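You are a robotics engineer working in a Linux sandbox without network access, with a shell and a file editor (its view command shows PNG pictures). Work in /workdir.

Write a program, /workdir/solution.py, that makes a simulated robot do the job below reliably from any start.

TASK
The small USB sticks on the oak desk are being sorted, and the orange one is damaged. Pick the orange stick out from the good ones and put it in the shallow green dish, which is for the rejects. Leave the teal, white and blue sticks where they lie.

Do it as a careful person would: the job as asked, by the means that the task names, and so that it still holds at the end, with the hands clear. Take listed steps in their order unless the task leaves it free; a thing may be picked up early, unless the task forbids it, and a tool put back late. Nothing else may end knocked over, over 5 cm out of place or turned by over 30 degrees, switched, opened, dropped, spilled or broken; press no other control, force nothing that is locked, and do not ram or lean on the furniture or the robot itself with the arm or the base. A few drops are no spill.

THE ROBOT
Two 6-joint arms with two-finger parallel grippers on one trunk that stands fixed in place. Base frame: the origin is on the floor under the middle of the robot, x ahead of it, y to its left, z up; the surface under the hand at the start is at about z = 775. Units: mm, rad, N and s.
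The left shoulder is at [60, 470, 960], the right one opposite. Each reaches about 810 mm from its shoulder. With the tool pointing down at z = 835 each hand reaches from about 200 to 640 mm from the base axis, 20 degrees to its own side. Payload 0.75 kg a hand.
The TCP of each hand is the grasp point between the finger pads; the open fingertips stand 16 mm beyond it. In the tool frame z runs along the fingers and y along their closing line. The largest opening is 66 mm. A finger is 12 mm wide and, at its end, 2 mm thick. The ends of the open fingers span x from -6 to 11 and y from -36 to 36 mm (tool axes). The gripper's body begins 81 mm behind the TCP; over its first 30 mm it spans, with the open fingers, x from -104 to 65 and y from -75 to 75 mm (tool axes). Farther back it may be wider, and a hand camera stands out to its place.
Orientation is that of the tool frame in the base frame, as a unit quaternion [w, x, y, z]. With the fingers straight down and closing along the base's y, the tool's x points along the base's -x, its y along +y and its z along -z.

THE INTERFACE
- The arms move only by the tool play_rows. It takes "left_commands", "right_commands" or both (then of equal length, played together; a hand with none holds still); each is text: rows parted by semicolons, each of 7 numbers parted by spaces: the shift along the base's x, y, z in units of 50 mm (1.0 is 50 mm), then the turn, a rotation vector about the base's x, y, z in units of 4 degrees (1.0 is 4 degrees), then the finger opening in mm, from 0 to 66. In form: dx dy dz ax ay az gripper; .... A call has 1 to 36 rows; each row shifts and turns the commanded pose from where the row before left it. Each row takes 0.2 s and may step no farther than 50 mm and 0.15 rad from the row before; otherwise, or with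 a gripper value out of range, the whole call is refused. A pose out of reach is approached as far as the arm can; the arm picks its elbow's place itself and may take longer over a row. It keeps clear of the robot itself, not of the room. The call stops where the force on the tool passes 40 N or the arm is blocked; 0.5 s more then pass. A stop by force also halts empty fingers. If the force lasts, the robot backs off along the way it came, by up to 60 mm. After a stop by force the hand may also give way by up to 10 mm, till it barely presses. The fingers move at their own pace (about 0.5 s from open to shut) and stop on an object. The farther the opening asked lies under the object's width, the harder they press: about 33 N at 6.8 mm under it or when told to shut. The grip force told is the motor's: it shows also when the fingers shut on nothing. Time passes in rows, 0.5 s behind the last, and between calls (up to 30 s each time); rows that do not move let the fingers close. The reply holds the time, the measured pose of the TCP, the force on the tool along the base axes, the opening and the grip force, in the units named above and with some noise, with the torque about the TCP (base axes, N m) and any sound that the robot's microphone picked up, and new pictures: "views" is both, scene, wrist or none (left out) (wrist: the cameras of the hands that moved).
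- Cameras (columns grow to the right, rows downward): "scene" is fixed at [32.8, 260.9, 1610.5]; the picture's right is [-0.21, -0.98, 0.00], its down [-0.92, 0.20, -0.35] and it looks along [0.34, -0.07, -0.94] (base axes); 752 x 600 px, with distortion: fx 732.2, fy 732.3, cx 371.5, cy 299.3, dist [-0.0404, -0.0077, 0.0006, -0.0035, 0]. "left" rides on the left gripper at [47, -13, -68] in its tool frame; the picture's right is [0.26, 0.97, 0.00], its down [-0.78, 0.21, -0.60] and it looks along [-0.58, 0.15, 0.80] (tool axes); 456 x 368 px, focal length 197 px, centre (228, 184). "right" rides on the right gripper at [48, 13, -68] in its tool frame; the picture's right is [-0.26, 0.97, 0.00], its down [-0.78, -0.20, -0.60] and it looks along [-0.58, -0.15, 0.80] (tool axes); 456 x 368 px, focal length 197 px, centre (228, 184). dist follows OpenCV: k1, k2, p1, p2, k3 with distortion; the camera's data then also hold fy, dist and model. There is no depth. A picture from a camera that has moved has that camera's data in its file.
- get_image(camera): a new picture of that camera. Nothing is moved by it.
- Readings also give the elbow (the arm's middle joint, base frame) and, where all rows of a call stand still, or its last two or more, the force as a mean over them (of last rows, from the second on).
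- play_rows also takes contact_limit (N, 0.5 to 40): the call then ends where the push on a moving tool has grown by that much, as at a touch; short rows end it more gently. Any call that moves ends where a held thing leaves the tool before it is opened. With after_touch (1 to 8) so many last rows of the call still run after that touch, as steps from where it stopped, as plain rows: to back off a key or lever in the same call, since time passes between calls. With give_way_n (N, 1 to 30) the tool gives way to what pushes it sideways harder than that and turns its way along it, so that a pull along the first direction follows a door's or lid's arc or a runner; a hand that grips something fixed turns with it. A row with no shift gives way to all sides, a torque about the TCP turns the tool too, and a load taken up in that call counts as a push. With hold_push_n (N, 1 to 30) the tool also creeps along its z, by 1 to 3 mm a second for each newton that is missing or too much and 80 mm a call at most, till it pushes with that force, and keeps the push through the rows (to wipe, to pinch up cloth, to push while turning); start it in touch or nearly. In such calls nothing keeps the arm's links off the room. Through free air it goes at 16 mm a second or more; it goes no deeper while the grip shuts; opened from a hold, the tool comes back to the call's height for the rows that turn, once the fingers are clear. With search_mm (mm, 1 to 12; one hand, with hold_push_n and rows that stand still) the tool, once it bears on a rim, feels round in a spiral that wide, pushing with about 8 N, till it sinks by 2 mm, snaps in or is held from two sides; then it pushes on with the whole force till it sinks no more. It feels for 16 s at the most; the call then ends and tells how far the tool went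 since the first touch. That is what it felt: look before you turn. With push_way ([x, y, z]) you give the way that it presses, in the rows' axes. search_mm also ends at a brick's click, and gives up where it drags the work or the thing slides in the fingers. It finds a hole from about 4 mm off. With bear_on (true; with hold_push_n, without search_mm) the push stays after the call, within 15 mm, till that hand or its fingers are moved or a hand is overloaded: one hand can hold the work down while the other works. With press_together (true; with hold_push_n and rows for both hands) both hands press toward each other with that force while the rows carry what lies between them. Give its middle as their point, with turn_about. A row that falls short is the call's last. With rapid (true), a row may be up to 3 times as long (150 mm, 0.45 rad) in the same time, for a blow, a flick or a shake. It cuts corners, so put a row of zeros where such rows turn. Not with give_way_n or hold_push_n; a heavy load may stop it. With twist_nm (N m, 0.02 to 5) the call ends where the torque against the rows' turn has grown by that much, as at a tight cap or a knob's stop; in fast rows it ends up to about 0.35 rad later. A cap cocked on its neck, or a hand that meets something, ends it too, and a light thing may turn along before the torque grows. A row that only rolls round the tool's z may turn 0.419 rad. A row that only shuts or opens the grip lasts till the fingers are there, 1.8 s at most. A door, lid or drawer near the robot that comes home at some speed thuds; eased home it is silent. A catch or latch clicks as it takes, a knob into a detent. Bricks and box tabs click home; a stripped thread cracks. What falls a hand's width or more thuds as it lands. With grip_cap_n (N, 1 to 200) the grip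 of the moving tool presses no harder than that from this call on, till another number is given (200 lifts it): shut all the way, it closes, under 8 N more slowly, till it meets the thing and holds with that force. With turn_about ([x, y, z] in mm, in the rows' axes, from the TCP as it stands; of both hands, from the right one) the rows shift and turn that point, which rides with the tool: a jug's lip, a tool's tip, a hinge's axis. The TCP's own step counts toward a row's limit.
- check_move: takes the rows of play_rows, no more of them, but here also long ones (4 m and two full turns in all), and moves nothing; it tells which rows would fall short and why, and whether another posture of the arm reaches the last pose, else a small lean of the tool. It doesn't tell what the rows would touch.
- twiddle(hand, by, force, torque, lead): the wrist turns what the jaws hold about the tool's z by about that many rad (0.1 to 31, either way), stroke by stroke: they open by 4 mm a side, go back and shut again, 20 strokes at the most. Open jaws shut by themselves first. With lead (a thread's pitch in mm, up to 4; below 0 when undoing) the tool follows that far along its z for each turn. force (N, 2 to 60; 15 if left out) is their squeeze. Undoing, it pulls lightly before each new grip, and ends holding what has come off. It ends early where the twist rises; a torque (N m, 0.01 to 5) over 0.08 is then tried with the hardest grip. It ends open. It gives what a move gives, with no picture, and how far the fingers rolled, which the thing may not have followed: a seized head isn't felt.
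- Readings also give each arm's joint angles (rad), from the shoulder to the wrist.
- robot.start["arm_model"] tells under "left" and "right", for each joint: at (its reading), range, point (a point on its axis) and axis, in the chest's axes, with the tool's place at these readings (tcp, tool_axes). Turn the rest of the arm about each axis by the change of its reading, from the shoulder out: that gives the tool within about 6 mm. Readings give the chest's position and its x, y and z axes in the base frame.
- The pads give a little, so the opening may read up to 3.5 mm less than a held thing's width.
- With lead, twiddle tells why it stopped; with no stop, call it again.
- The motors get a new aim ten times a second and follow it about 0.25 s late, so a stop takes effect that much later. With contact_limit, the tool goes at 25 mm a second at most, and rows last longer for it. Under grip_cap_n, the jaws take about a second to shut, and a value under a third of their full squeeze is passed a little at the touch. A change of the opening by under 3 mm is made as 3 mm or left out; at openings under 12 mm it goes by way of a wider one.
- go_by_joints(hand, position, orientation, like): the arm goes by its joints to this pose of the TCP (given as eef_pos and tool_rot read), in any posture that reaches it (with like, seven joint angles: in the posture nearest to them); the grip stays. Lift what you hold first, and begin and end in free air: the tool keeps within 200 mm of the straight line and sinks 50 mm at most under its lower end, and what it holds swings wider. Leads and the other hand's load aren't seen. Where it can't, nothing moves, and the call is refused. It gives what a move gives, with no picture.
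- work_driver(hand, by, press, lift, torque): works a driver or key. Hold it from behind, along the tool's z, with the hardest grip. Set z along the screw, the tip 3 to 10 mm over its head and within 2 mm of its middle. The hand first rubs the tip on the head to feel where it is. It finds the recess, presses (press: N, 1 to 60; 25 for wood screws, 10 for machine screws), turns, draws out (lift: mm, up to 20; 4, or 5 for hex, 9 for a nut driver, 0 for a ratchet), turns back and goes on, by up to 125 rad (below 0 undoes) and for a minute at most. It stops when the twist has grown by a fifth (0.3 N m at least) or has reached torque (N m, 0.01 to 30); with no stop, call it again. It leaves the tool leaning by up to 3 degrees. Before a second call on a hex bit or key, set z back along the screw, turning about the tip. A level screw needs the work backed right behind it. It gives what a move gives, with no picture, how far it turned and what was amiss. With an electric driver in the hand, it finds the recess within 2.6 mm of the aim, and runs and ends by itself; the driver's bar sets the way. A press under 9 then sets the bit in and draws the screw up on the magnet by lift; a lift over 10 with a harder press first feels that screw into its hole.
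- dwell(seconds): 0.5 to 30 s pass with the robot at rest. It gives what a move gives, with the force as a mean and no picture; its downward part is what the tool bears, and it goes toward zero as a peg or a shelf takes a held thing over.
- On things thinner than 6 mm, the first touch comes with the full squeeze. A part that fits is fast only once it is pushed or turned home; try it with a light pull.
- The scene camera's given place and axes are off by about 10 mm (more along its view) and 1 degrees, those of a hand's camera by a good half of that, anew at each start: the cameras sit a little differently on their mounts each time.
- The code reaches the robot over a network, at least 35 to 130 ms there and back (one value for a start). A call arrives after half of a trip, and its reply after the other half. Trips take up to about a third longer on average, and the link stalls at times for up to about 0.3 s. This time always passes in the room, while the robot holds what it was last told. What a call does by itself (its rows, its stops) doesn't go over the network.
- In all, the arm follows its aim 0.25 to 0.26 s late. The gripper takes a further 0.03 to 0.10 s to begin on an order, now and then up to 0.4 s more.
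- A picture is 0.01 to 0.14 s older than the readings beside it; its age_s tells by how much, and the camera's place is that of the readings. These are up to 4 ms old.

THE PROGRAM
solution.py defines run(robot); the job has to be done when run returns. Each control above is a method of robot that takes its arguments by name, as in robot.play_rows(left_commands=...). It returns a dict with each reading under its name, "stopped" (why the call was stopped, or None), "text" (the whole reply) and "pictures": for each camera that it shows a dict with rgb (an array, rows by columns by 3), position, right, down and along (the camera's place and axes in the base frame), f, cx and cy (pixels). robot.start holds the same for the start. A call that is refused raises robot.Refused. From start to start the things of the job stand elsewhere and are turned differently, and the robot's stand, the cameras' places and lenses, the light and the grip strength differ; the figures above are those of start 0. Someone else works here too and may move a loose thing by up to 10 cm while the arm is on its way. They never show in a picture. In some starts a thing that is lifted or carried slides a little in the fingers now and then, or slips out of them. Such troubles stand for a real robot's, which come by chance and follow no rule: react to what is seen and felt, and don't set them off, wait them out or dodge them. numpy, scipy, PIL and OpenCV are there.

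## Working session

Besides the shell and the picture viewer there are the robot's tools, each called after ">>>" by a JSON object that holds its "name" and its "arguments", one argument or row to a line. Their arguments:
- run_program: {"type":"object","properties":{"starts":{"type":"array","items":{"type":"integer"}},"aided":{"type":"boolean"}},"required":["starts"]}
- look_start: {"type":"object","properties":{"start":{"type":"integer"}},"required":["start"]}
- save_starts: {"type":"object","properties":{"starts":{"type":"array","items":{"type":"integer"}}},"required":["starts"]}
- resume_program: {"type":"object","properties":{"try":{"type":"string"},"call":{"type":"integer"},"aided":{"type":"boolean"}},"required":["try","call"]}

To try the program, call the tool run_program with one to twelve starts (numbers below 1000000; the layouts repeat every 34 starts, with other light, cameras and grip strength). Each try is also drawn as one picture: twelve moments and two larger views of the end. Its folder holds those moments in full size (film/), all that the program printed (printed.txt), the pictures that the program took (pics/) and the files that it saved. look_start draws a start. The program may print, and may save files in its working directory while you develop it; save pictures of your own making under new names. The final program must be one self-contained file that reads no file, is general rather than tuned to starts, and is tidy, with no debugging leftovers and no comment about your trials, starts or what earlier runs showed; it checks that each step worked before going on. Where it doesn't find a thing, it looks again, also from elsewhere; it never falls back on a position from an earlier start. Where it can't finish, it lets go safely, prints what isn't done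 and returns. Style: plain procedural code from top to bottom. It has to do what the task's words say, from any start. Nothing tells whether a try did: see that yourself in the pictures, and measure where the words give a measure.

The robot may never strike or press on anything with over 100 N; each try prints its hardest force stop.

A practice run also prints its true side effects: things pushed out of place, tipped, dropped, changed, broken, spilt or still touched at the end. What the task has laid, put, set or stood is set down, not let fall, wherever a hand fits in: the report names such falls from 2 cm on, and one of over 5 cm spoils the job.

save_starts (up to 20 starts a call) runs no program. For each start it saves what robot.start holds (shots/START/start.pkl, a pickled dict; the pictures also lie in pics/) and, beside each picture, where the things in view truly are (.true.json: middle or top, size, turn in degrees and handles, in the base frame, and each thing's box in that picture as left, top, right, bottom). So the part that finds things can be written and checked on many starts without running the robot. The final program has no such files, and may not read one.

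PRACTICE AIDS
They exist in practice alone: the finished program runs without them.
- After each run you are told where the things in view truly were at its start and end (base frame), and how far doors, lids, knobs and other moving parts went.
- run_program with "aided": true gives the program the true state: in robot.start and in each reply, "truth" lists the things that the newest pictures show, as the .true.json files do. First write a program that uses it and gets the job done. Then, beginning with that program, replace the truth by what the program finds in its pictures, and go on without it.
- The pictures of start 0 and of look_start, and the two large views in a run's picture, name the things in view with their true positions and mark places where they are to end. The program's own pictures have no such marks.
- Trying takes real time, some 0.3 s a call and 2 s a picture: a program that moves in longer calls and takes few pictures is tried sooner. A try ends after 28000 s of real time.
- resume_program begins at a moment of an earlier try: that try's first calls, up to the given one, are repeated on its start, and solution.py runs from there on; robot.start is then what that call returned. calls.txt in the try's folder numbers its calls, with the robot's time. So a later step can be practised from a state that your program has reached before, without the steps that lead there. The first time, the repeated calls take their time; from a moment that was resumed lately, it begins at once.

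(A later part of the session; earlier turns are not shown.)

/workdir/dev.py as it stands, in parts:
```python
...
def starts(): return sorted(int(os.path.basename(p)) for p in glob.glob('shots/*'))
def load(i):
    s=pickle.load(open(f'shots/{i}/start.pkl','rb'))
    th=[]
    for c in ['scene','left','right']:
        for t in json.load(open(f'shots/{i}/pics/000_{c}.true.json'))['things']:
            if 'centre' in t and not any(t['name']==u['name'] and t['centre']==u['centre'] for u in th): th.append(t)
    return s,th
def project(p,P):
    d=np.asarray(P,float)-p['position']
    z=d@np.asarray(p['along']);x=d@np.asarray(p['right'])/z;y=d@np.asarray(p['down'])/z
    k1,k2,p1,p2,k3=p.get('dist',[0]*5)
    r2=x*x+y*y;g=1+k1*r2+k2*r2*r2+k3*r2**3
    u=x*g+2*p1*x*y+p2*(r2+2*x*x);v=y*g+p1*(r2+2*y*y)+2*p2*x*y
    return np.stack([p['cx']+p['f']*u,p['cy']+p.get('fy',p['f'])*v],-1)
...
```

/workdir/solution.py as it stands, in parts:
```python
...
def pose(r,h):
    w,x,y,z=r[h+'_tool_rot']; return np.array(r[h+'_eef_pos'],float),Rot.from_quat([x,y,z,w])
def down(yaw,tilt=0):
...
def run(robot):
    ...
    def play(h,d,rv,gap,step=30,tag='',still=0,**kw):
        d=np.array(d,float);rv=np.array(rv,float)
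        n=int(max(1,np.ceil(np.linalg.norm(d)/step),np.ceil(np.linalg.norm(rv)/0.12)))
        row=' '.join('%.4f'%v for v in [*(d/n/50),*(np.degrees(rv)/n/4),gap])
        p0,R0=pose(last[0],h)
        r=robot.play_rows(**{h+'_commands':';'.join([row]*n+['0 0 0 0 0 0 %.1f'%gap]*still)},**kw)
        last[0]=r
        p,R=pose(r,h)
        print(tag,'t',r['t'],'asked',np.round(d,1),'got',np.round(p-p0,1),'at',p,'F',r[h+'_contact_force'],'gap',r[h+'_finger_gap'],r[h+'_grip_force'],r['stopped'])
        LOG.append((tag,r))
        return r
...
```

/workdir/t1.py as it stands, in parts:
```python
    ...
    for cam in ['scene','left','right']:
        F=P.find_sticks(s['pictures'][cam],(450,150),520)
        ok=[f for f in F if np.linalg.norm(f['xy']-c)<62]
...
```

```bash
cd /workdir; cat > main.py <<'E'
"""Put the orange USB stick into the green dish.

The scene camera gives rough places. A hand camera, calibrated on its own
fingertips, guides the fingers the rest of the way; heights are found by touch.

A pose is [x, y, height, heading, tilt, lean]: the point between the fingertips
with its height over the desk, the way the hand faces, and how far the fingers
slant forward and sideways. Units are mm, rad and N.
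"""
import itertools

import cv2
import numpy as np
from scipy.spatial.transform import Rotation

DESK_Z = 775.0
BODY_LENGTH, BODY_WIDTH, PLUG_LENGTH = 40.0, 18.0, 12.0
DISH_HALF = np.array([85.0, 60.0])
DISH_WALL, DISH_FLOOR = 6.0, 4.0
LANDING_HALF = np.array([32.0, 8.0])      # part of the dish that may be aimed at
WORK_MIDDLE, WORK_HALF = (450.0, 170.0), 500.0

SIDE = {"left": 1, "right": -1}
OTHER = {"left": "right", "right": "left"}
SHOULDER = {"left": np.array([60.0, 470.0, 960.0]), "right": np.array([60.0, -470.0, 960.0])}
FINGERS_DOWN = Rotation.from_euler("y", np.pi)
TIP_Z, TIP_CORNER_X = 16.0, 7.0           # fingertip and its corner nearest the camera, tool frame
WRIST_TO_TIP = 216.0
EASY_REACH, FULL_REACH = 555.0, 590.0     # shoulder to wrist
MAX_PICK_TILT, MAX_PLACE_TILT = np.radians(33), np.radians(41)

WIDE_OPEN = 66.0
HOVER, CARRY, LOOKOUT = 110.0, 32.0, 220.0
APPROACH = (HOVER, 60.0, 28.0, 14.0)
PARK = (270.0, 520.0)                     # places for the left hand; mirrored for the right
LOOKOUTS = ((330.0, 440.0), (420.0, 320.0), (320.0, 190.0), (410.0, 70.0))
ATTEMPTS = 10


# ---------------------------------------------------------------- geometry

def direction(angle):
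    return np.array([np.cos(angle), np.sin(angle)])


def axes(heading):
    """Matrix whose rows are the directions along and across a heading."""
    return np.array([direction(heading), direction(heading + np.pi / 2)])


def bearing(hand, xy):
    """Heading from the hand's shoulder to a place."""
    return np.arctan2(xy[1] - SHOULDER[hand][1], xy[0] - SHOULDER[hand][0])


def axis_turn(angle):
    """The angle between two lines, which look the same after half a turn."""
    return (angle + np.pi / 2) % np.pi - np.pi / 2


def tool_rotation(pose):
    return Rotation.from_euler("ZYX", pose[..., 3:] * [1, -1, 1]) * FINGERS_DOWN


def behind_tips(pose, distance):
    """Base-frame point that far up the tool's axis from the fingertips."""
    point = pose[..., :3] - distance * tool_rotation(pose).apply([0.0, 0.0, 1.0])
    point[..., 2] += DESK_Z + TIP_CORNER_X * np.abs(np.sin(pose[..., 4]))
    return point


def stretch(hand, pose):
    """Distance from the shoulder to the wrist in a pose."""
    return np.linalg.norm(behind_tips(pose, WRIST_TO_TIP) - SHOULDER[hand], axis=-1)


def within_reach(hand, pose):
    """The pose, drawn toward the shoulder as far as the arm needs."""
    wrist = behind_tips(pose, WRIST_TO_TIP) - SHOULDER[hand]
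    limit = FULL_REACH - 0.2 * np.clip(pose[2] - CARRY, 0, HOVER)
    excess = 1 - np.sqrt(limit ** 2 - wrist[2] ** 2) / np.linalg.norm(wrist[:2])
    return np.array([*(pose[:2] - max(excess, 0) * wrist[:2]), *pose[2:]])


# ------------------------------------------------------------------ vision

def sample(picture, points):
    """Colours (0 to 1) that a picture shows at a grid of base-frame points."""
    ray = points - picture["position"]
    depth = np.maximum(ray @ picture["along"], 1e-3)
    x, y = (np.clip(ray @ picture[axis] / depth, -1.5, 1.5) for axis in ("right", "down"))
    k1, k2, p1, p2, k3 = picture.get("dist", np.zeros(5))
    r2 = x * x + y * y
    gain = 1 + r2 * (k1 + r2 * (k2 + r2 * k3))
    u = picture["cx"] + picture["f"] * (x * gain + 2 * p1 * x * y + p2 * (r2 + 2 * x * x))
    v = picture["cy"] + picture.get("fy", picture["f"]) * (y * gain + 2 * p2 * x * y + p1 * (r2 + 2 * y * y))
    rgb = cv2.remap(picture["rgb"], u.astype(np.float32), v.astype(np.float32), cv2.INTER_LINEAR)
    return cv2.GaussianBlur(rgb.astype(np.float32) / 255, (0, 0), 0.8)


def plan_view(picture, middle, half, height, step=1.0):
    """The picture seen from straight above (columns along x, rows along y), and its first pixel's place."""
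    ticks = np.arange(-half, half + step, step)
    x, y = np.meshgrid(middle[0] + ticks, middle[1] + ticks)
    points = np.dstack([x, y, np.full_like(x, DESK_Z + height)])
    rgb = sample(picture, points)
    ray = points - picture["position"]
    rgb[np.hypot(ray[..., 0], ray[..., 1]) > -2.8 * ray[..., 2]] = 0    # seen too obliquely
    return rgb, points[0, 0, :2]


def hsv(rgb):
    hue, saturation, value = cv2.split(cv2.cvtColor(rgb, cv2.COLOR_RGB2HSV))
    return (hue + 60) % 360 - 60, saturation, value


def wood_and_green(rgb):
    hue, saturation, value = hsv(rgb)
    wood = (hue > 0) & (hue < 20) & (saturation > 0.3) & (value > 0.2)
    green = (hue > 95) & (hue < 152) & (saturation > 0.18) & (value > 0.15)
    return wood, green


def rate_blob(outline, rgb, saturation, ground):
    """Middle, heading (toward the plug) and score from 0 to 1 of an orange blob as a stick's body."""
    middle, (a, b), angle = cv2.minAreaRect(outline)
    length, width = max(a, b) + 1, min(a, b) + 1
    if not (26 < length < 64 and 7 < width < 34 and length > 1.35 * width):
        return None
    x, y, columns, rows = cv2.boundingRect(outline)
    corner = np.array([max(x - 14, 0), max(y - 14, 0)])
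    box = np.s_[corner[1]:y + rows + 14, corner[0]:x + columns + 14]
    outside = np.ones(ground[box].shape, np.uint8)
    cv2.drawContours(outside, [outline - corner], -1, 0, -1)
    away = cv2.distanceTransform(outside, cv2.DIST_L2, 3)
    ring = (away > 3) & (away < 10)
    backdrop = ring & ground[box]
    if backdrop.sum() < 0.35 * ring.sum():
        return None
    colour = np.median(rgb[box][away == 0], axis=0)
    if colour[1] - colour[2] < 0.11:      # white or grey under warm light
        return None
    contrast = (colour[:2] / np.maximum(np.median(rgb[box][backdrop], axis=0)[:2], 0.02)).max()
    headings = np.radians(angle + (90 if b > a else 0)) + np.array([0, np.pi])
    ends = [np.median(cv2.getRectSubPix(saturation, (5, 5), tuple(middle + (length / 2 + 5) * direction(heading))))
            for heading in headings]
    has_plug = min(ends) < 0.62 * np.median(saturation[box][backdrop])
    score = (np.exp(-((length - BODY_LENGTH - 2) / 13) ** 2 - ((width - BODY_WIDTH - 2) / 9) ** 2)
             * np.clip((cv2.contourArea(outline) / (a * b) - 0.6) / 0.28, 0, 1)
             * np.clip((contrast - 1.0) / 0.9, 0, 1)
             * backdrop.sum() / ring.sum() * (1.0 if has_plug else 0.4))
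    return np.array(middle), headings[np.argmin(ends)], score


def find_stick(picture, middle, half, least_score):
    """The best orange stick in a square of the desk: xy of its body, heading and score; or None."""
    rgb, origin = plan_view(picture, middle, half, 5.0)
    hue, saturation, value = hsv(rgb)
    ground = np.logical_or(*wood_and_green(rgb))
    yellowish = (hue < 88) & (rgb[..., 1] - rgb[..., 2] > 0.08) & (value > 0.25)
    disc = cv2.getStructuringElement(cv2.MORPH_ELLIPSE, (5, 5))
    best = None
    for least_hue in (20, 22, 26, 32):    # strong light turns both the desk and the stick yellower
        mask = cv2.morphologyEx((yellowish & (hue > least_hue)).astype(np.uint8), cv2.MORPH_OPEN, disc)
        for outline in cv2.findContours(mask, cv2.RETR_EXTERNAL, cv2.CHAIN_APPROX_NONE)[0]:
            blob = rate_blob(outline, rgb, saturation, ground)
            if blob is not None and blob[2] > (best["score"] if best else least_score):
                best = {"xy": origin + blob[0], "heading": blob[1], "score": blob[2]}
    return best


def find_dish(picture, middle, half):
    """Fit the dish's outline over green and off wood, so that it may be partly hidden.

    Gives xy, heading, the share of the dish that is seen and the doubt about xy; or None.
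    """
    step = 3.0
    rgb, origin = plan_view(picture, middle, half, 8.0, step)
    wood, green = wood_and_green(rgb)
    evidence = green.astype(np.float32) - wood
    ticks = step * np.arange(-35, 36)
    grid = np.dstack(np.meshgrid(ticks, ticks))
    headings = np.radians(np.arange(0, 180, 4))
    shapes = [(np.abs(grid @ axes(heading).T) < DISH_HALF).all(axis=2).astype(np.float32) for heading in headings]
    fits = np.array([cv2.filter2D(evidence, -1, shape / shape.sum(), borderType=cv2.BORDER_CONSTANT)
                     for shape in shapes])
    if fits.max() < 0.15:
        return None
    _, rows, columns = np.nonzero(fits > fits.max() - 0.012)
    places = origin + step * np.column_stack([columns, rows])
    return {"xy": places.mean(axis=0), "heading": headings[fits.max(axis=(1, 2)).argmax()],
            "seen": fits.max(), "doubt": np.linalg.norm(places.std(axis=0))}


def room_in_dish(dish, xy):
    """How far inside the dish's wall a place is."""
    return (DISH_HALF - DISH_WALL - np.abs(axes(dish["heading"]) @ (xy - dish["xy"]))).min()


def lies_in_dish(stick, dish):
    ends = (-BODY_LENGTH / 2, BODY_LENGTH / 2 + PLUG_LENGTH)
    return all(room_in_dish(dish, stick["xy"] + end * direction(stick["heading"])) > -2 for end in ends)


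def distance_to(mask, origin, places):
    """Distance from each place to the nearest marked pixel of a plan view."""
    away = cv2.distanceTransform((~mask).astype(np.uint8), cv2.DIST_L2, 3)
    pixels = np.clip(np.round(np.asarray(places) - origin).astype(int), 0, len(mask) - 1)
    return away[pixels[..., 1], pixels[..., 0]]


def finger_places(picture, stick):
    """Opening, and shift from the body's middle, that keep the fingers off the stick's neighbours."""
    rgb, origin = plan_view(picture, stick["xy"], 60, 5.0)
    hue, saturation, value = hsv(rgb)
    things = ((hue > 95) & (saturation > 0.18) & (value > 0.25)) | ((saturation < 0.18) & (value > 0.45))
    frame = axes(stick["heading"])
    offsets = (np.dstack(np.meshgrid(np.arange(121.0), np.arange(121.0))) + origin - stick["xy"]) @ frame.T
    things &= np.abs(offsets[..., 1]) > BODY_WIDTH / 2 + 2
    things = cv2.morphologyEx(things.astype(np.uint8), cv2.MORPH_OPEN, np.ones((3, 3), np.uint8)) > 0
    options = []
    for opening, along, across in itertools.product((42, 36, 31, 27), (0, 6, -6, 11, -11), (0, 3, -3, 6, -6)):
        feet = [(along + a, across + side * (opening / 2 + 2)) for a in (-6, 0, 6) for side in (-1, 1)]
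        outer = distance_to(things, origin, stick["xy"] + np.array(feet) @ frame).min() - 2
        inner = (opening - BODY_WIDTH) / 2 - abs(across)
        merit = min(inner, max(outer, 0), 9) + 0.05 * inner - 0.2 * abs(along) - 0.1 * abs(across)
        options.append((merit, opening, along, across))
    _, opening, along, across = max(options)
    return opening, np.array([along, across]) @ frame


def fingertip_corners(picture, position, rotation, gap):
    """Where the two grey fingertips appear in their own plane (tool x, y); None if one isn't seen."""
    x, y = np.meshgrid(np.arange(-22, 30, 0.4), np.arange(-62, 62, 0.4))
    plane = np.dstack([x, y, np.full_like(x, TIP_Z)])
    rgb = sample(picture, plane @ rotation.as_matrix().T + position)
    chroma = np.ptp(rgb, axis=2)
    grey = (chroma < np.clip(0.45 * np.percentile(chroma, 60), 0.1, 0.25)) & (rgb.max(axis=2) < 0.75)
    grey = cv2.morphologyEx(grey.astype(np.uint8), cv2.MORPH_OPEN, np.ones((3, 3), np.uint8))
    labels = cv2.connectedComponents(grey, connectivity=4)[1]
    corners = []
    for side in (-1, 1):
        root = labels[(x < -15) & (side * y > gap / 2 + 12) & (labels > 0)]
        if root.size < 50:
            return None
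        finger = labels == np.bincount(root).argmax()
        corners.append(plane[finger][np.argmax((x - 0.8 * side * y)[finger]), :2])
    return corners


# ------------------------------------------------------------------ motion

def read_tool(rig, hand):
    w, x, y, z = rig["reading"][hand + "_tool_rot"]
    return np.array(rig["reading"][hand + "_eef_pos"], float), Rotation.from_quat([x, y, z, w])


def read_pose(rig, hand):
    position, rotation = read_tool(rig, hand)
    pose = np.array([0, 0, 0, *((rotation * FINGERS_DOWN.inv()).as_euler("ZYX") * [1, -1, 1])])
    pose[:3] = position - behind_tips(pose, TIP_Z)
    return pose


def read_gap(rig, hand):
    return rig["reading"][hand + "_finger_gap"]


def holding(rig, hand):
    return rig["gap"][hand] == 0 and 5 < read_gap(rig, hand) < BODY_WIDTH + 4


def command(rig, hand, aim, gap=None, pace=35.0, rest=1):
    """Take the commanded pose to aim in even rows of at most pace mm. False if the call was stopped."""
    if gap is not None:
        rig["gap"][hand] = gap
    start = rig["aim"][hand]
    turn = np.abs(aim[3:] - start[3:]).sum()
    count = int(np.clip(np.ceil(max(np.linalg.norm(aim[:3] - start[:3]) / pace, turn / 0.12)), 1, 72))
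    path = np.linspace(start, aim, count + 1)
    rotations = tool_rotation(path)
    shifts = np.diff(behind_tips(path, TIP_Z), axis=0) / 50
    turns = np.degrees((rotations[1:] * rotations[:-1].inv()).as_rotvec()) / 4
    steps = np.vstack([np.hstack([shifts, turns]), np.zeros((rest, 6))])
    rows = [" ".join(f"{number:.4f}" for number in (*step, rig["gap"][hand])) for step in steps]
    for first in range(0, len(rows), 36):
        rig["reading"] = rig["robot"].play_rows(**{hand + "_commands": ";".join(rows[first:first + 36])})
        if rig["reading"]["stopped"]:
            rig["aim"][hand] = read_pose(rig, hand)
            return False
    rig["aim"][hand] = aim
    return True


def move(rig, hand, pose, gap=None, pace=35.0, exact=False):
    """Move to a pose and tell whether the hand got there.

    The soft joints trail their command; exact carries the present lag over, which
    cancels it while the hand keeps going the same way.
    """
    pose = within_reach(hand, np.array(pose, float))
    aim = pose.copy()
    if exact:
        aim[:3] += np.clip(rig["aim"][hand][:3] - read_pose(rig, hand)[:3], -20, 20)
    return command(rig, hand, aim, gap, pace) and np.linalg.norm(read_pose(rig, hand)[:3] - pose[:3]) < 35


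def set_opening(rig, hand, gap):
    command(rig, hand, rig["aim"][hand], gap, rest=3)


def rise(rig, hand, height, pace=20.0):
    """Go straight up until the fingertips are near that height."""
    pose = read_pose(rig, hand)
    for _ in range(3):
        short = height - read_pose(rig, hand)[2]
        if short < 12:
            return True
        pose[2] = max(height, rig["aim"][hand][2] + short / 2)
        move(rig, hand, pose, pace=pace)
    return height - read_pose(rig, hand)[2] < 12


def park(rig, hand):
    """Take the empty hand up and back to its own side, out of the other's way and the scene camera's view."""
    pose = np.array([PARK[0], SIDE[hand] * PARK[1], LOOKOUT, 0, 0, 0])
    if np.linalg.norm(read_pose(rig, hand)[:3] - pose[:3]) < 35:
        return True
    return rise(rig, hand, 70) and any(move(rig, hand, pose, WIDE_OPEN) for _ in range(2))


def feel_down(rig, hand, xy, floor):
    """Step down over xy until the hand bears on something, then take the push off.

    Friction shows in the force too, so a touch is a rise in force together with a
    stall, and needs a bigger rise well above the floor. Gives the height over the floor, or None.
    """
    free_force = max(rig["reading"][hand + "_contact_force"][2], 4.0)
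    for _ in range(24):
        before = read_pose(rig, hand)
        aim = rig["aim"][hand].copy()
        aim[:2] += np.clip(0.4 * (xy - before[:2]), -1.5, 1.5)
        aim[2] -= 2.5
        if not command(rig, hand, aim, rest=0):
            return None
        height = read_pose(rig, hand)[2]
        force = rig["reading"][hand + "_contact_force"][2]
        if height < floor - 12:
            return None
        if before[2] - height > 1.8:
            free_force = max(0.5 * (free_force + force), 3.0)
        elif before[2] - height < 1.0 and force > free_force + (3 if height < floor + 5 else 7):
            command(rig, hand, np.array([*aim[:2], height, *aim[3:]]))
            return height - floor
    return None


# ----------------------------------------------------------------- looking

def look(rig, camera):
    """A new picture; that of a hand camera is corrected for the error of its mount."""
    picture = dict(rig["robot"].get_image(camera=camera)["pictures"][camera])
    if camera in rig["mount"]:
        picture["position"] = picture["position"] + read_tool(rig, camera)[1].apply(rig["mount"][camera])
    return picture


def calibrate(rig, hand, places):
    """Find the hand camera's mount error from its fingertips at two openings, over plain ground."""
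    for xy in places:
        if hand in rig["mount"]:
            break
        seen, known = [], []
        for gap in (WIDE_OPEN, 38.0):
            if not move(rig, hand, [*xy, HOVER, 0, 0, 0], gap):
                break
            set_opening(rig, hand, gap)
            picture = look(rig, hand)
            position, rotation = read_tool(rig, hand)
            seen += fingertip_corners(picture, position, rotation, gap) or []
            known += [(TIP_CORNER_X, side * (read_gap(rig, hand) / 2 + 0.3)) for side in (-1, 1)]
        if len(seen) < 4:
            continue
        seen, known = np.array(seen), np.array(known)
        seen_spread, known_spread = seen - seen.mean(axis=0), known - known.mean(axis=0)
        scale = (seen_spread * known_spread).sum() / (known_spread ** 2).sum()
        if 0.7 < scale < 1.4 and np.abs(seen_spread - scale * known_spread).max() < 1.8:
            given = rotation.inv().apply(picture["position"] - position)
            true = np.array([*known.mean(axis=0), TIP_Z]) - (np.array([*seen.mean(axis=0), TIP_Z]) - given) / scale
            rig["mount"][hand] = true - given
    return hand in rig["mount"]


def viewpoints(rig):
    """Pictures from ever more places: as things stand, with the arms aside, then with each hand touring the desk."""
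    yield look(rig, "scene")
    if not (park(rig, "right") and park(rig, "left")):
        return
    yield look(rig, "scene")
    for hand in SIDE:
        yield look(rig, hand)
        for x, y in LOOKOUTS:
            move(rig, hand, [x, SIDE[hand] * y, LOOKOUT, 0, 0, 0], WIDE_OPEN)
            yield look(rig, hand)
            yield look(rig, "scene")
        if not park(rig, hand):
            return


def survey(rig):
    """Find the orange stick and the dish; each is None if no viewpoint shows it."""
    stick = dish = None
    for picture in viewpoints(rig):
        new_stick = find_stick(picture, WORK_MIDDLE, WORK_HALF, stick["score"] if stick else 0.2)
        new_dish = find_dish(picture, WORK_MIDDLE, WORK_HALF)
        if new_stick:
            stick = new_stick
            stick["in_dish"] = bool(new_dish) and lies_in_dish(stick, new_dish)
        if new_dish and (dish is None or new_dish["seen"] > dish["seen"]):
            dish = new_dish
        if stick and stick["score"] > 0.45 and dish and dish["doubt"] < 12:
            break
    return stick, dish


# ---------------------------------------------------------------- planning

def strain(hand, poses):
    """Cost of the arm's stretch in these poses."""
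    reach = stretch(hand, poses)
    return (np.maximum(reach - EASY_REACH, 0) / 12) ** 2 + 1000 * (reach > FULL_REACH)


def landing_place(hand, dish):
    """The dish's middle, or a place nearer to the shoulder if that is far off."""
    frame = axes(dish["heading"])
    to_shoulder = frame @ (SHOULDER[hand][:2] - dish["xy"])
    share = np.clip((np.linalg.norm(to_shoulder) - EASY_REACH) / 60, 0, 1)
    return dish["xy"] + share * np.clip(to_shoulder, -LANDING_HALF, LANDING_HALF) @ frame


def plan_place(hand, xy, grasp):
    """Cost and pose for setting down at xy: facing outward, with the stick as level as the reach allows."""
    tilts = np.arange(grasp[4], MAX_PLACE_TILT, np.radians(1))
    poses = np.array([[*xy, CARRY, bearing(hand, xy), tilt, grasp[5]] for tilt in tilts])
    costs = strain(hand, poses) + ((tilts - grasp[4]) / np.radians(6)) ** 2
    return costs.min(), poses[costs.argmin()]


def plan_grasp(hand, stick, dish):
    """Cost and pose of the best grasp across the stick's body, slanted only as far as the reach demands."""
    outward = bearing(hand, stick["xy"])
    square = outward + axis_turn(stick["heading"] - outward)
    tilts = np.arange(0, MAX_PICK_TILT + 0.01, np.radians(3))
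    landing = landing_place(hand, dish)
    placing = [min(plan_place(hand, landing, np.array([0, 0, 0, 0, tilt, 0]))[0], 100) for tilt in tilts]
    flip, skew, step, lean = np.array(list(itertools.product(
        (0, -np.pi, np.pi), np.radians(np.arange(-30, 31, 6)), range(len(tilts)), np.radians([0, 4, -4, 8, -8])))).T
    step = step.astype(int)
    heading = square + flip + skew
    poses = np.column_stack([np.tile([*stick["xy"], 0], (len(step), 1)), heading, tilts[step], lean])
    costs = (strain(hand, poses) + np.array(placing)[step] + (tilts[step] / np.radians(15)) ** 2
             + (skew / np.radians(7)) ** 2 + (lean / np.radians(3)) ** 2 + (heading - outward / 2) ** 2 / 4
             + 1000 * (np.abs(heading - outward) > 2.2) + 1000 * (np.abs(heading) > 2.6))
    return costs.min(), poses[costs.argmin()]


# ----------------------------------------------------------------- the job

def approach(rig, hand, stick, dish):
    """Come down around the stick in stages, looking at each and starting over if it has been moved.

    Gives the grasp pose with the fingertips just over it, or None.
    """
    stage, opening, shift = 0, WIDE_OPEN, np.zeros(2)
    cost, grasp = plan_grasp(hand, stick, dish)
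    for _ in range(18):
        grasp[:3] = [*(stick["xy"] + shift), APPROACH[stage]]
        if cost >= 1000 or not move(rig, hand, grasp, opening, 35.0 if stage == 0 else 15.0, exact=stage >= 2):
            return None
        picture = look(rig, hand)
        seen = find_stick(picture, stick["xy"], 50, 0.08) or find_stick(picture, stick["xy"], 160, 0.25)
        if seen is None and stage == 0:
            return None
        steady = (seen is not None and np.linalg.norm(seen["xy"] - stick["xy"]) < (25, 14, 9, 7)[stage]
                  and abs(axis_turn(seen["heading"] - stick["heading"])) < np.radians(12))
        stick = seen or stick
        if not steady:
            stage, opening, shift = 0, WIDE_OPEN, np.zeros(2)
            cost, grasp = plan_grasp(hand, stick, dish)
            rise(rig, hand, 70)
            continue
        if stage == 0:
            cost, grasp = plan_grasp(hand, stick, dish)
            opening, shift = finger_places(picture, stick)
        grasp[:2] = stick["xy"] + shift
        along, across = np.abs(axes(grasp[3]) @ (grasp[:2] - read_pose(rig, hand)[:2]))
        if stage == len(APPROACH) - 1 and along < 5 and across < 2.5:
            return grasp
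        if stage < 2 or (stage == 2 and along < 10 and across < 6):
            stage += 1
    return None


def pick(rig, hand, stick, dish):
    """Grip the stick and lift it a little. Gives the grasp pose, or None with the hand empty."""
    grasp = approach(rig, hand, stick, dish)
    if grasp is None:
        return None
    opening = rig["gap"][hand]
    height = feel_down(rig, hand, grasp[:2], DISH_FLOOR if stick["in_dish"] else 0.0)
    if height is None or height > 7:
        return None
    seen = find_stick(look(rig, hand), grasp[:2], 60, 0.02)
    if seen is not None:
        along, across = np.abs(axes(grasp[3]) @ (seen["xy"] - read_pose(rig, hand)[:2]))
        if along > 17 or across > opening / 2 - 5:
            return None
    set_opening(rig, hand, 0.0)
    if holding(rig, hand) and rise(rig, hand, CARRY, pace=10.0) and holding(rig, hand):
        return grasp
    return None


def let_go(rig, hand):
    """Open just enough to free the stick and draw the fingers up."""
    set_opening(rig, hand, BODY_WIDTH + 14)
    rise(rig, hand, 70, pace=12.0)


def see_dish(rig, hand, near):
    """The dish as the hand camera shows it, or else the scene camera."""
    dish = find_dish(look(rig, hand), near, 210)
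    if dish is None or dish["doubt"] > 25:
        dish = find_dish(look(rig, "scene"), near, 300) or dish
    return dish


def put_in_dish(rig, hand, grasp, dish):
    """Carry the stick low over the desk and set it down in the dish, following the dish if it is moved."""
    for _ in range(8):
        cost, pose = plan_place(hand, landing_place(hand, dish), grasp)
        if cost >= 1000 or not holding(rig, hand) or not rise(rig, hand, CARRY, pace=10.0):
            return
        move(rig, hand, pose, pace=20.0)
        if not holding(rig, hand):
            return
        seen = see_dish(rig, hand, pose[:2])
        if seen is None:
            move(rig, hand, [*(pose[:2] + grasp[:2]) / 2, *pose[2:]], pace=20.0)
            dish = see_dish(rig, hand, pose[:2]) or dish
            continue
        dish = seen
        if np.linalg.norm(landing_place(hand, dish) - read_pose(rig, hand)[:2]) > 14:
            continue
        pose[:3] = [*landing_place(hand, dish), DISH_FLOOR + 8]
        if not move(rig, hand, pose, pace=8.0):
            continue
        height = feel_down(rig, hand, pose[:2], DISH_FLOOR)
        if height is None or not holding(rig, hand):
            continue
        seen = see_dish(rig, hand, pose[:2])
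        if seen is not None and room_in_dish(seen, read_pose(rig, hand)[:2]) > 32:
            let_go(rig, hand)
            return
        dish = seen or dish


def put_on_desk(rig, hand, grasp):
    """Set the stick down on bare desk, toward the dish if there is room, so that either hand can go on from there."""
    picture = look(rig, "scene")
    dish = find_dish(picture, WORK_MIDDLE, WORK_HALF)
    pose = grasp.copy()
    if dish is not None:
        rgb, origin = plan_view(picture, grasp[:2], 500, 5.0)
        hue, saturation, value = hsv(rgb)
        things = ((hue > 95) & (saturation > 0.25) & (value > 0.3)) | ((saturation < 0.15) & (value > 0.8))
        things = cv2.morphologyEx(things.astype(np.uint8), cv2.MORPH_OPEN, np.ones((7, 7), np.uint8)) > 0
        for xy in np.linspace(grasp[:2], dish["xy"], 30):
            cost, option = plan_place(hand, xy, grasp)
            if cost < 5 and room_in_dish(dish, xy) < -75 and distance_to(things, origin, xy) > 65:
                pose = option
    for _ in range(3):
        rise(rig, hand, CARRY, pace=10.0)
        move(rig, hand, [*pose[:2], CARRY, *pose[3:]], pace=20.0)
        move(rig, hand, [*pose[:2], 10.0, *pose[3:]], pace=8.0)
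        if not holding(rig, hand) or feel_down(rig, hand, pose[:2], 0.0) is not None:
            break
        pose = grasp
    let_go(rig, hand)


def sort_out(rig):
    """Work until a fresh look shows the stick in the dish. Gives what is amiss, or None."""
    for attempt in range(ATTEMPTS + 1):
        stick, dish = survey(rig)
        if stick is None or dish is None:
            return "the orange stick was not found" if stick is None else "the green dish was not found"
        if stick["in_dish"]:
            return None
        cost, hand = min((plan_grasp(hand, stick, dish)[0], hand) for hand in SIDE)
        if cost >= 1000:
            return "the orange stick is out of reach"
        if attempt == ATTEMPTS:
            break
        if not park(rig, OTHER[hand]):
            return f"the {OTHER[hand]} arm could not be moved out of the way"
        between = (stick["xy"] + dish["xy"]) / 2
        if not calibrate(rig, hand, (stick["xy"], between, dish["xy"], stick["xy"] + [50, 0])):
            print(f"The {hand} camera did not show its fingertips clearly; going by its given place.")
        grasp = pick(rig, hand, stick, dish)
        if grasp is None:
            print("The stick was not picked up; looking again.")
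        else:
            put_in_dish(rig, hand, grasp, dish)
            if holding(rig, hand):
                put_on_desk(rig, hand, grasp)
        if rig["gap"][hand] == 0:
            let_go(rig, hand)
        park(rig, hand)
    return f"{ATTEMPTS} attempts did not get it there"


def run(robot):
    rig = {"robot": robot, "reading": robot.start, "mount": {}}
    rig["aim"] = {hand: read_pose(rig, hand) for hand in SIDE}
    rig["gap"] = {hand: WIDE_OPEN for hand in SIDE}
    try:
        amiss = sort_out(rig)
    except robot.Refused as refusal:
        amiss = f"a call was refused ({refusal})"
    if amiss is None:
        print("Done: the orange stick lies in the green dish.")
    else:
        print(f"Not done: the orange stick is not known to be in the dish, because {amiss}.")
E
cat > suffix.py <<'E'


# ===== development wrapper (not part of the final file)
import pickle as _pk
_L=[];_T=[]
def _f(v):
    if isinstance(v,dict):
        if 'robot' in v or 'rgb' in v: return ''
        return '{'+' '.join(f'{k}={_f(x)}' for k,x in v.items())+'}'
    if isinstance(v,(tuple,list)): return '('+' '.join(_f(x) for x in v)+')'
    if isinstance(v,np.ndarray):
        if v.shape==(6,): v=np.array([*v[:3],*np.degrees(v[3:])])
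        return '['+' '.join('%.1f'%x for x in v.ravel())+']'
    if isinstance(v,(float,np.floating)): return '%.2f'%v
    return str(v)
def _wrap(name,args=True):
    g=globals()[name]
    def w(*a,**k):
        r=g(*a,**k); _T.append(f"  {name}({' '.join(_f(x) for x in a) if args else ''}) -> {_f(r)}"); return r
    globals()[name]=w
for _n in ('find_stick','find_dish','finger_places','fingertip_corners'): _wrap(_n,False)
for _n in ('feel_down','survey','pick','put_in_dish','put_on_desk'): _wrap(_n,False)
_cmd=command
def command(rig,hand,aim,*a,**k):
    ok=_cmd(rig,hand,aim,*a,**k); r=rig['reading']
    _T.append(f"t{r['t']:.1f} {hand[0]} aim{_f(aim)} at{_f(read_pose(rig,hand))} F{r[hand+'_contact_force']} gap {r[hand+'_finger_gap']} {(r['stopped'] or '')[:150]}")
    return ok
_look=look
def look(rig,camera):
    p=_look(rig,camera); _L.append((len(_T),camera,p,{k:v for k,v in rig['reading'].items() if k!='pictures'},dict(rig['mount']))); _T.append(f' look#{len(_L)-1} {camera}'); return p
_cal=calibrate
def calibrate(rig,hand,places):
    r=_cal(rig,hand,places); _T.append(f'  mount {_f(rig["mount"])}'); return r
_run=run
def run(robot):
    try: _run(robot)
    finally:
        open('trace.txt','w').write('\n'.join(_T)+'\n'); _pk.dump(_L,open('looks.pkl','wb'))
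E
cat > t2.py <<'E'
from dev import *
import main as M, time
np.set_printoptions(precision=1,suppress=True,linewidth=200)
E=[];seen=set()
for i in starts():
    s,th=load(i)
    d=[t for t in th if t['name']=='coin dish'][0]
    t0=time.time()
    f=M.find_dish(s['pictures']['scene'],M.WORK_MIDDLE,M.WORK_HALF); st=M.find_stick(s['pictures']['scene'],M.WORK_MIDDLE,M.WORK_HALF,.2)
    dt=time.time()-t0
    if f is None or st is None or st['score']<.45 or f['doubt']>12: print('weak',i,st and round(st['score'],2),f and (round(f['seen'],2),round(f['doubt'])))
    if f: E.append((np.linalg.norm(f['xy']-d['centre'][:2]),np.degrees(M.axis_turn(f['heading']-np.radians(d['yaw']))),f['seen']*100,f['doubt']))
    if i<34:
        t=[t for t in th if t['name']=='USB stick'][0];a=np.radians(t['yaw'])
        st={'xy':np.array(t['centre'][:2])-6*np.array([-np.sin(a),np.cos(a)]),'heading':a+np.pi/2}
        di={'xy':np.array(d['centre'][:2]),'heading':np.radians(d['yaw'])}
        c,h=min((M.plan_grasp(h,st,di)[0],h) for h in M.SIDE); g=M.plan_grasp(h,st,di)[1]; c2,p=M.plan_place(h,M.landing_place(h,di),g)
        if g[4]>0.05 or h=='right': print(i,h,'%.1f'%c,np.degrees(g[3:]),'%.0f'%M.stretch(h,g),'place',np.degrees(p[3:]),'%.0f'%M.stretch(h,p))
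print(dt,np.percentile(E,[0,5,50,95,100],axis=0))
E
python3 t2.py; cat main.py suffix.py > solution.py
```

```text
1 right 3.4 [47. 27.  0.] 560 place [42.5 27.   0. ] 414
3 left 0.2 [-5.  6.  0.] 466 place [-47.7   7.    0. ] 554
5 left 0.3 [37.  3.  0.] 410 place [-44.8   4.    0. ] 558
9 left 0.7 [-93.   6.   0.] 381 place [-47.1   7.    0. ] 554
11 left 2.5 [-93.  21.   0.] 406 place [-60.  23.   0.] 558
13 right 2.5 [59. 21.  0.] 563 place [48.7 21.   0. ] 379
21 left 0.1 [-37.   3.   0.] 353 place [-49.6   4.    0. ] 557
23 left 0.6 [56.  6.  0.] 433 place [-52.5   6.    0. ] 554
24 left 2.1 [49. 18.  0.] 464 place [-54.2  21.    0. ] 558
26 right 6.0 [37. 33.  0.] 568 place [45.4 33.   0. ] 402
27 right 0.0 [31.  0.  0.] 545 place [48.3  0.   0. ] 461
29 left 0.3 [24.  6.  0.] 481 place [-48.8   6.    0. ] 555
30 left 3.0 [22. 24.  0.] 384 place [-42.8  27.    0. ] 557
32 left 1.6 [-33.  18.   0.] 497 place [-53.5  20.    0. ] 558
weak 86 None (np.float32(0.98), 2)
0.3588597774505615 [[ 1.4 -3.  65.3  0. ]
 [ 2.7 -2.  75.1  1.5]
 [12.5  0.  94.8  2.1]
 [26.9  2.  98.4  2.7]
 [32.6  3.  99.1  3.2]]
```

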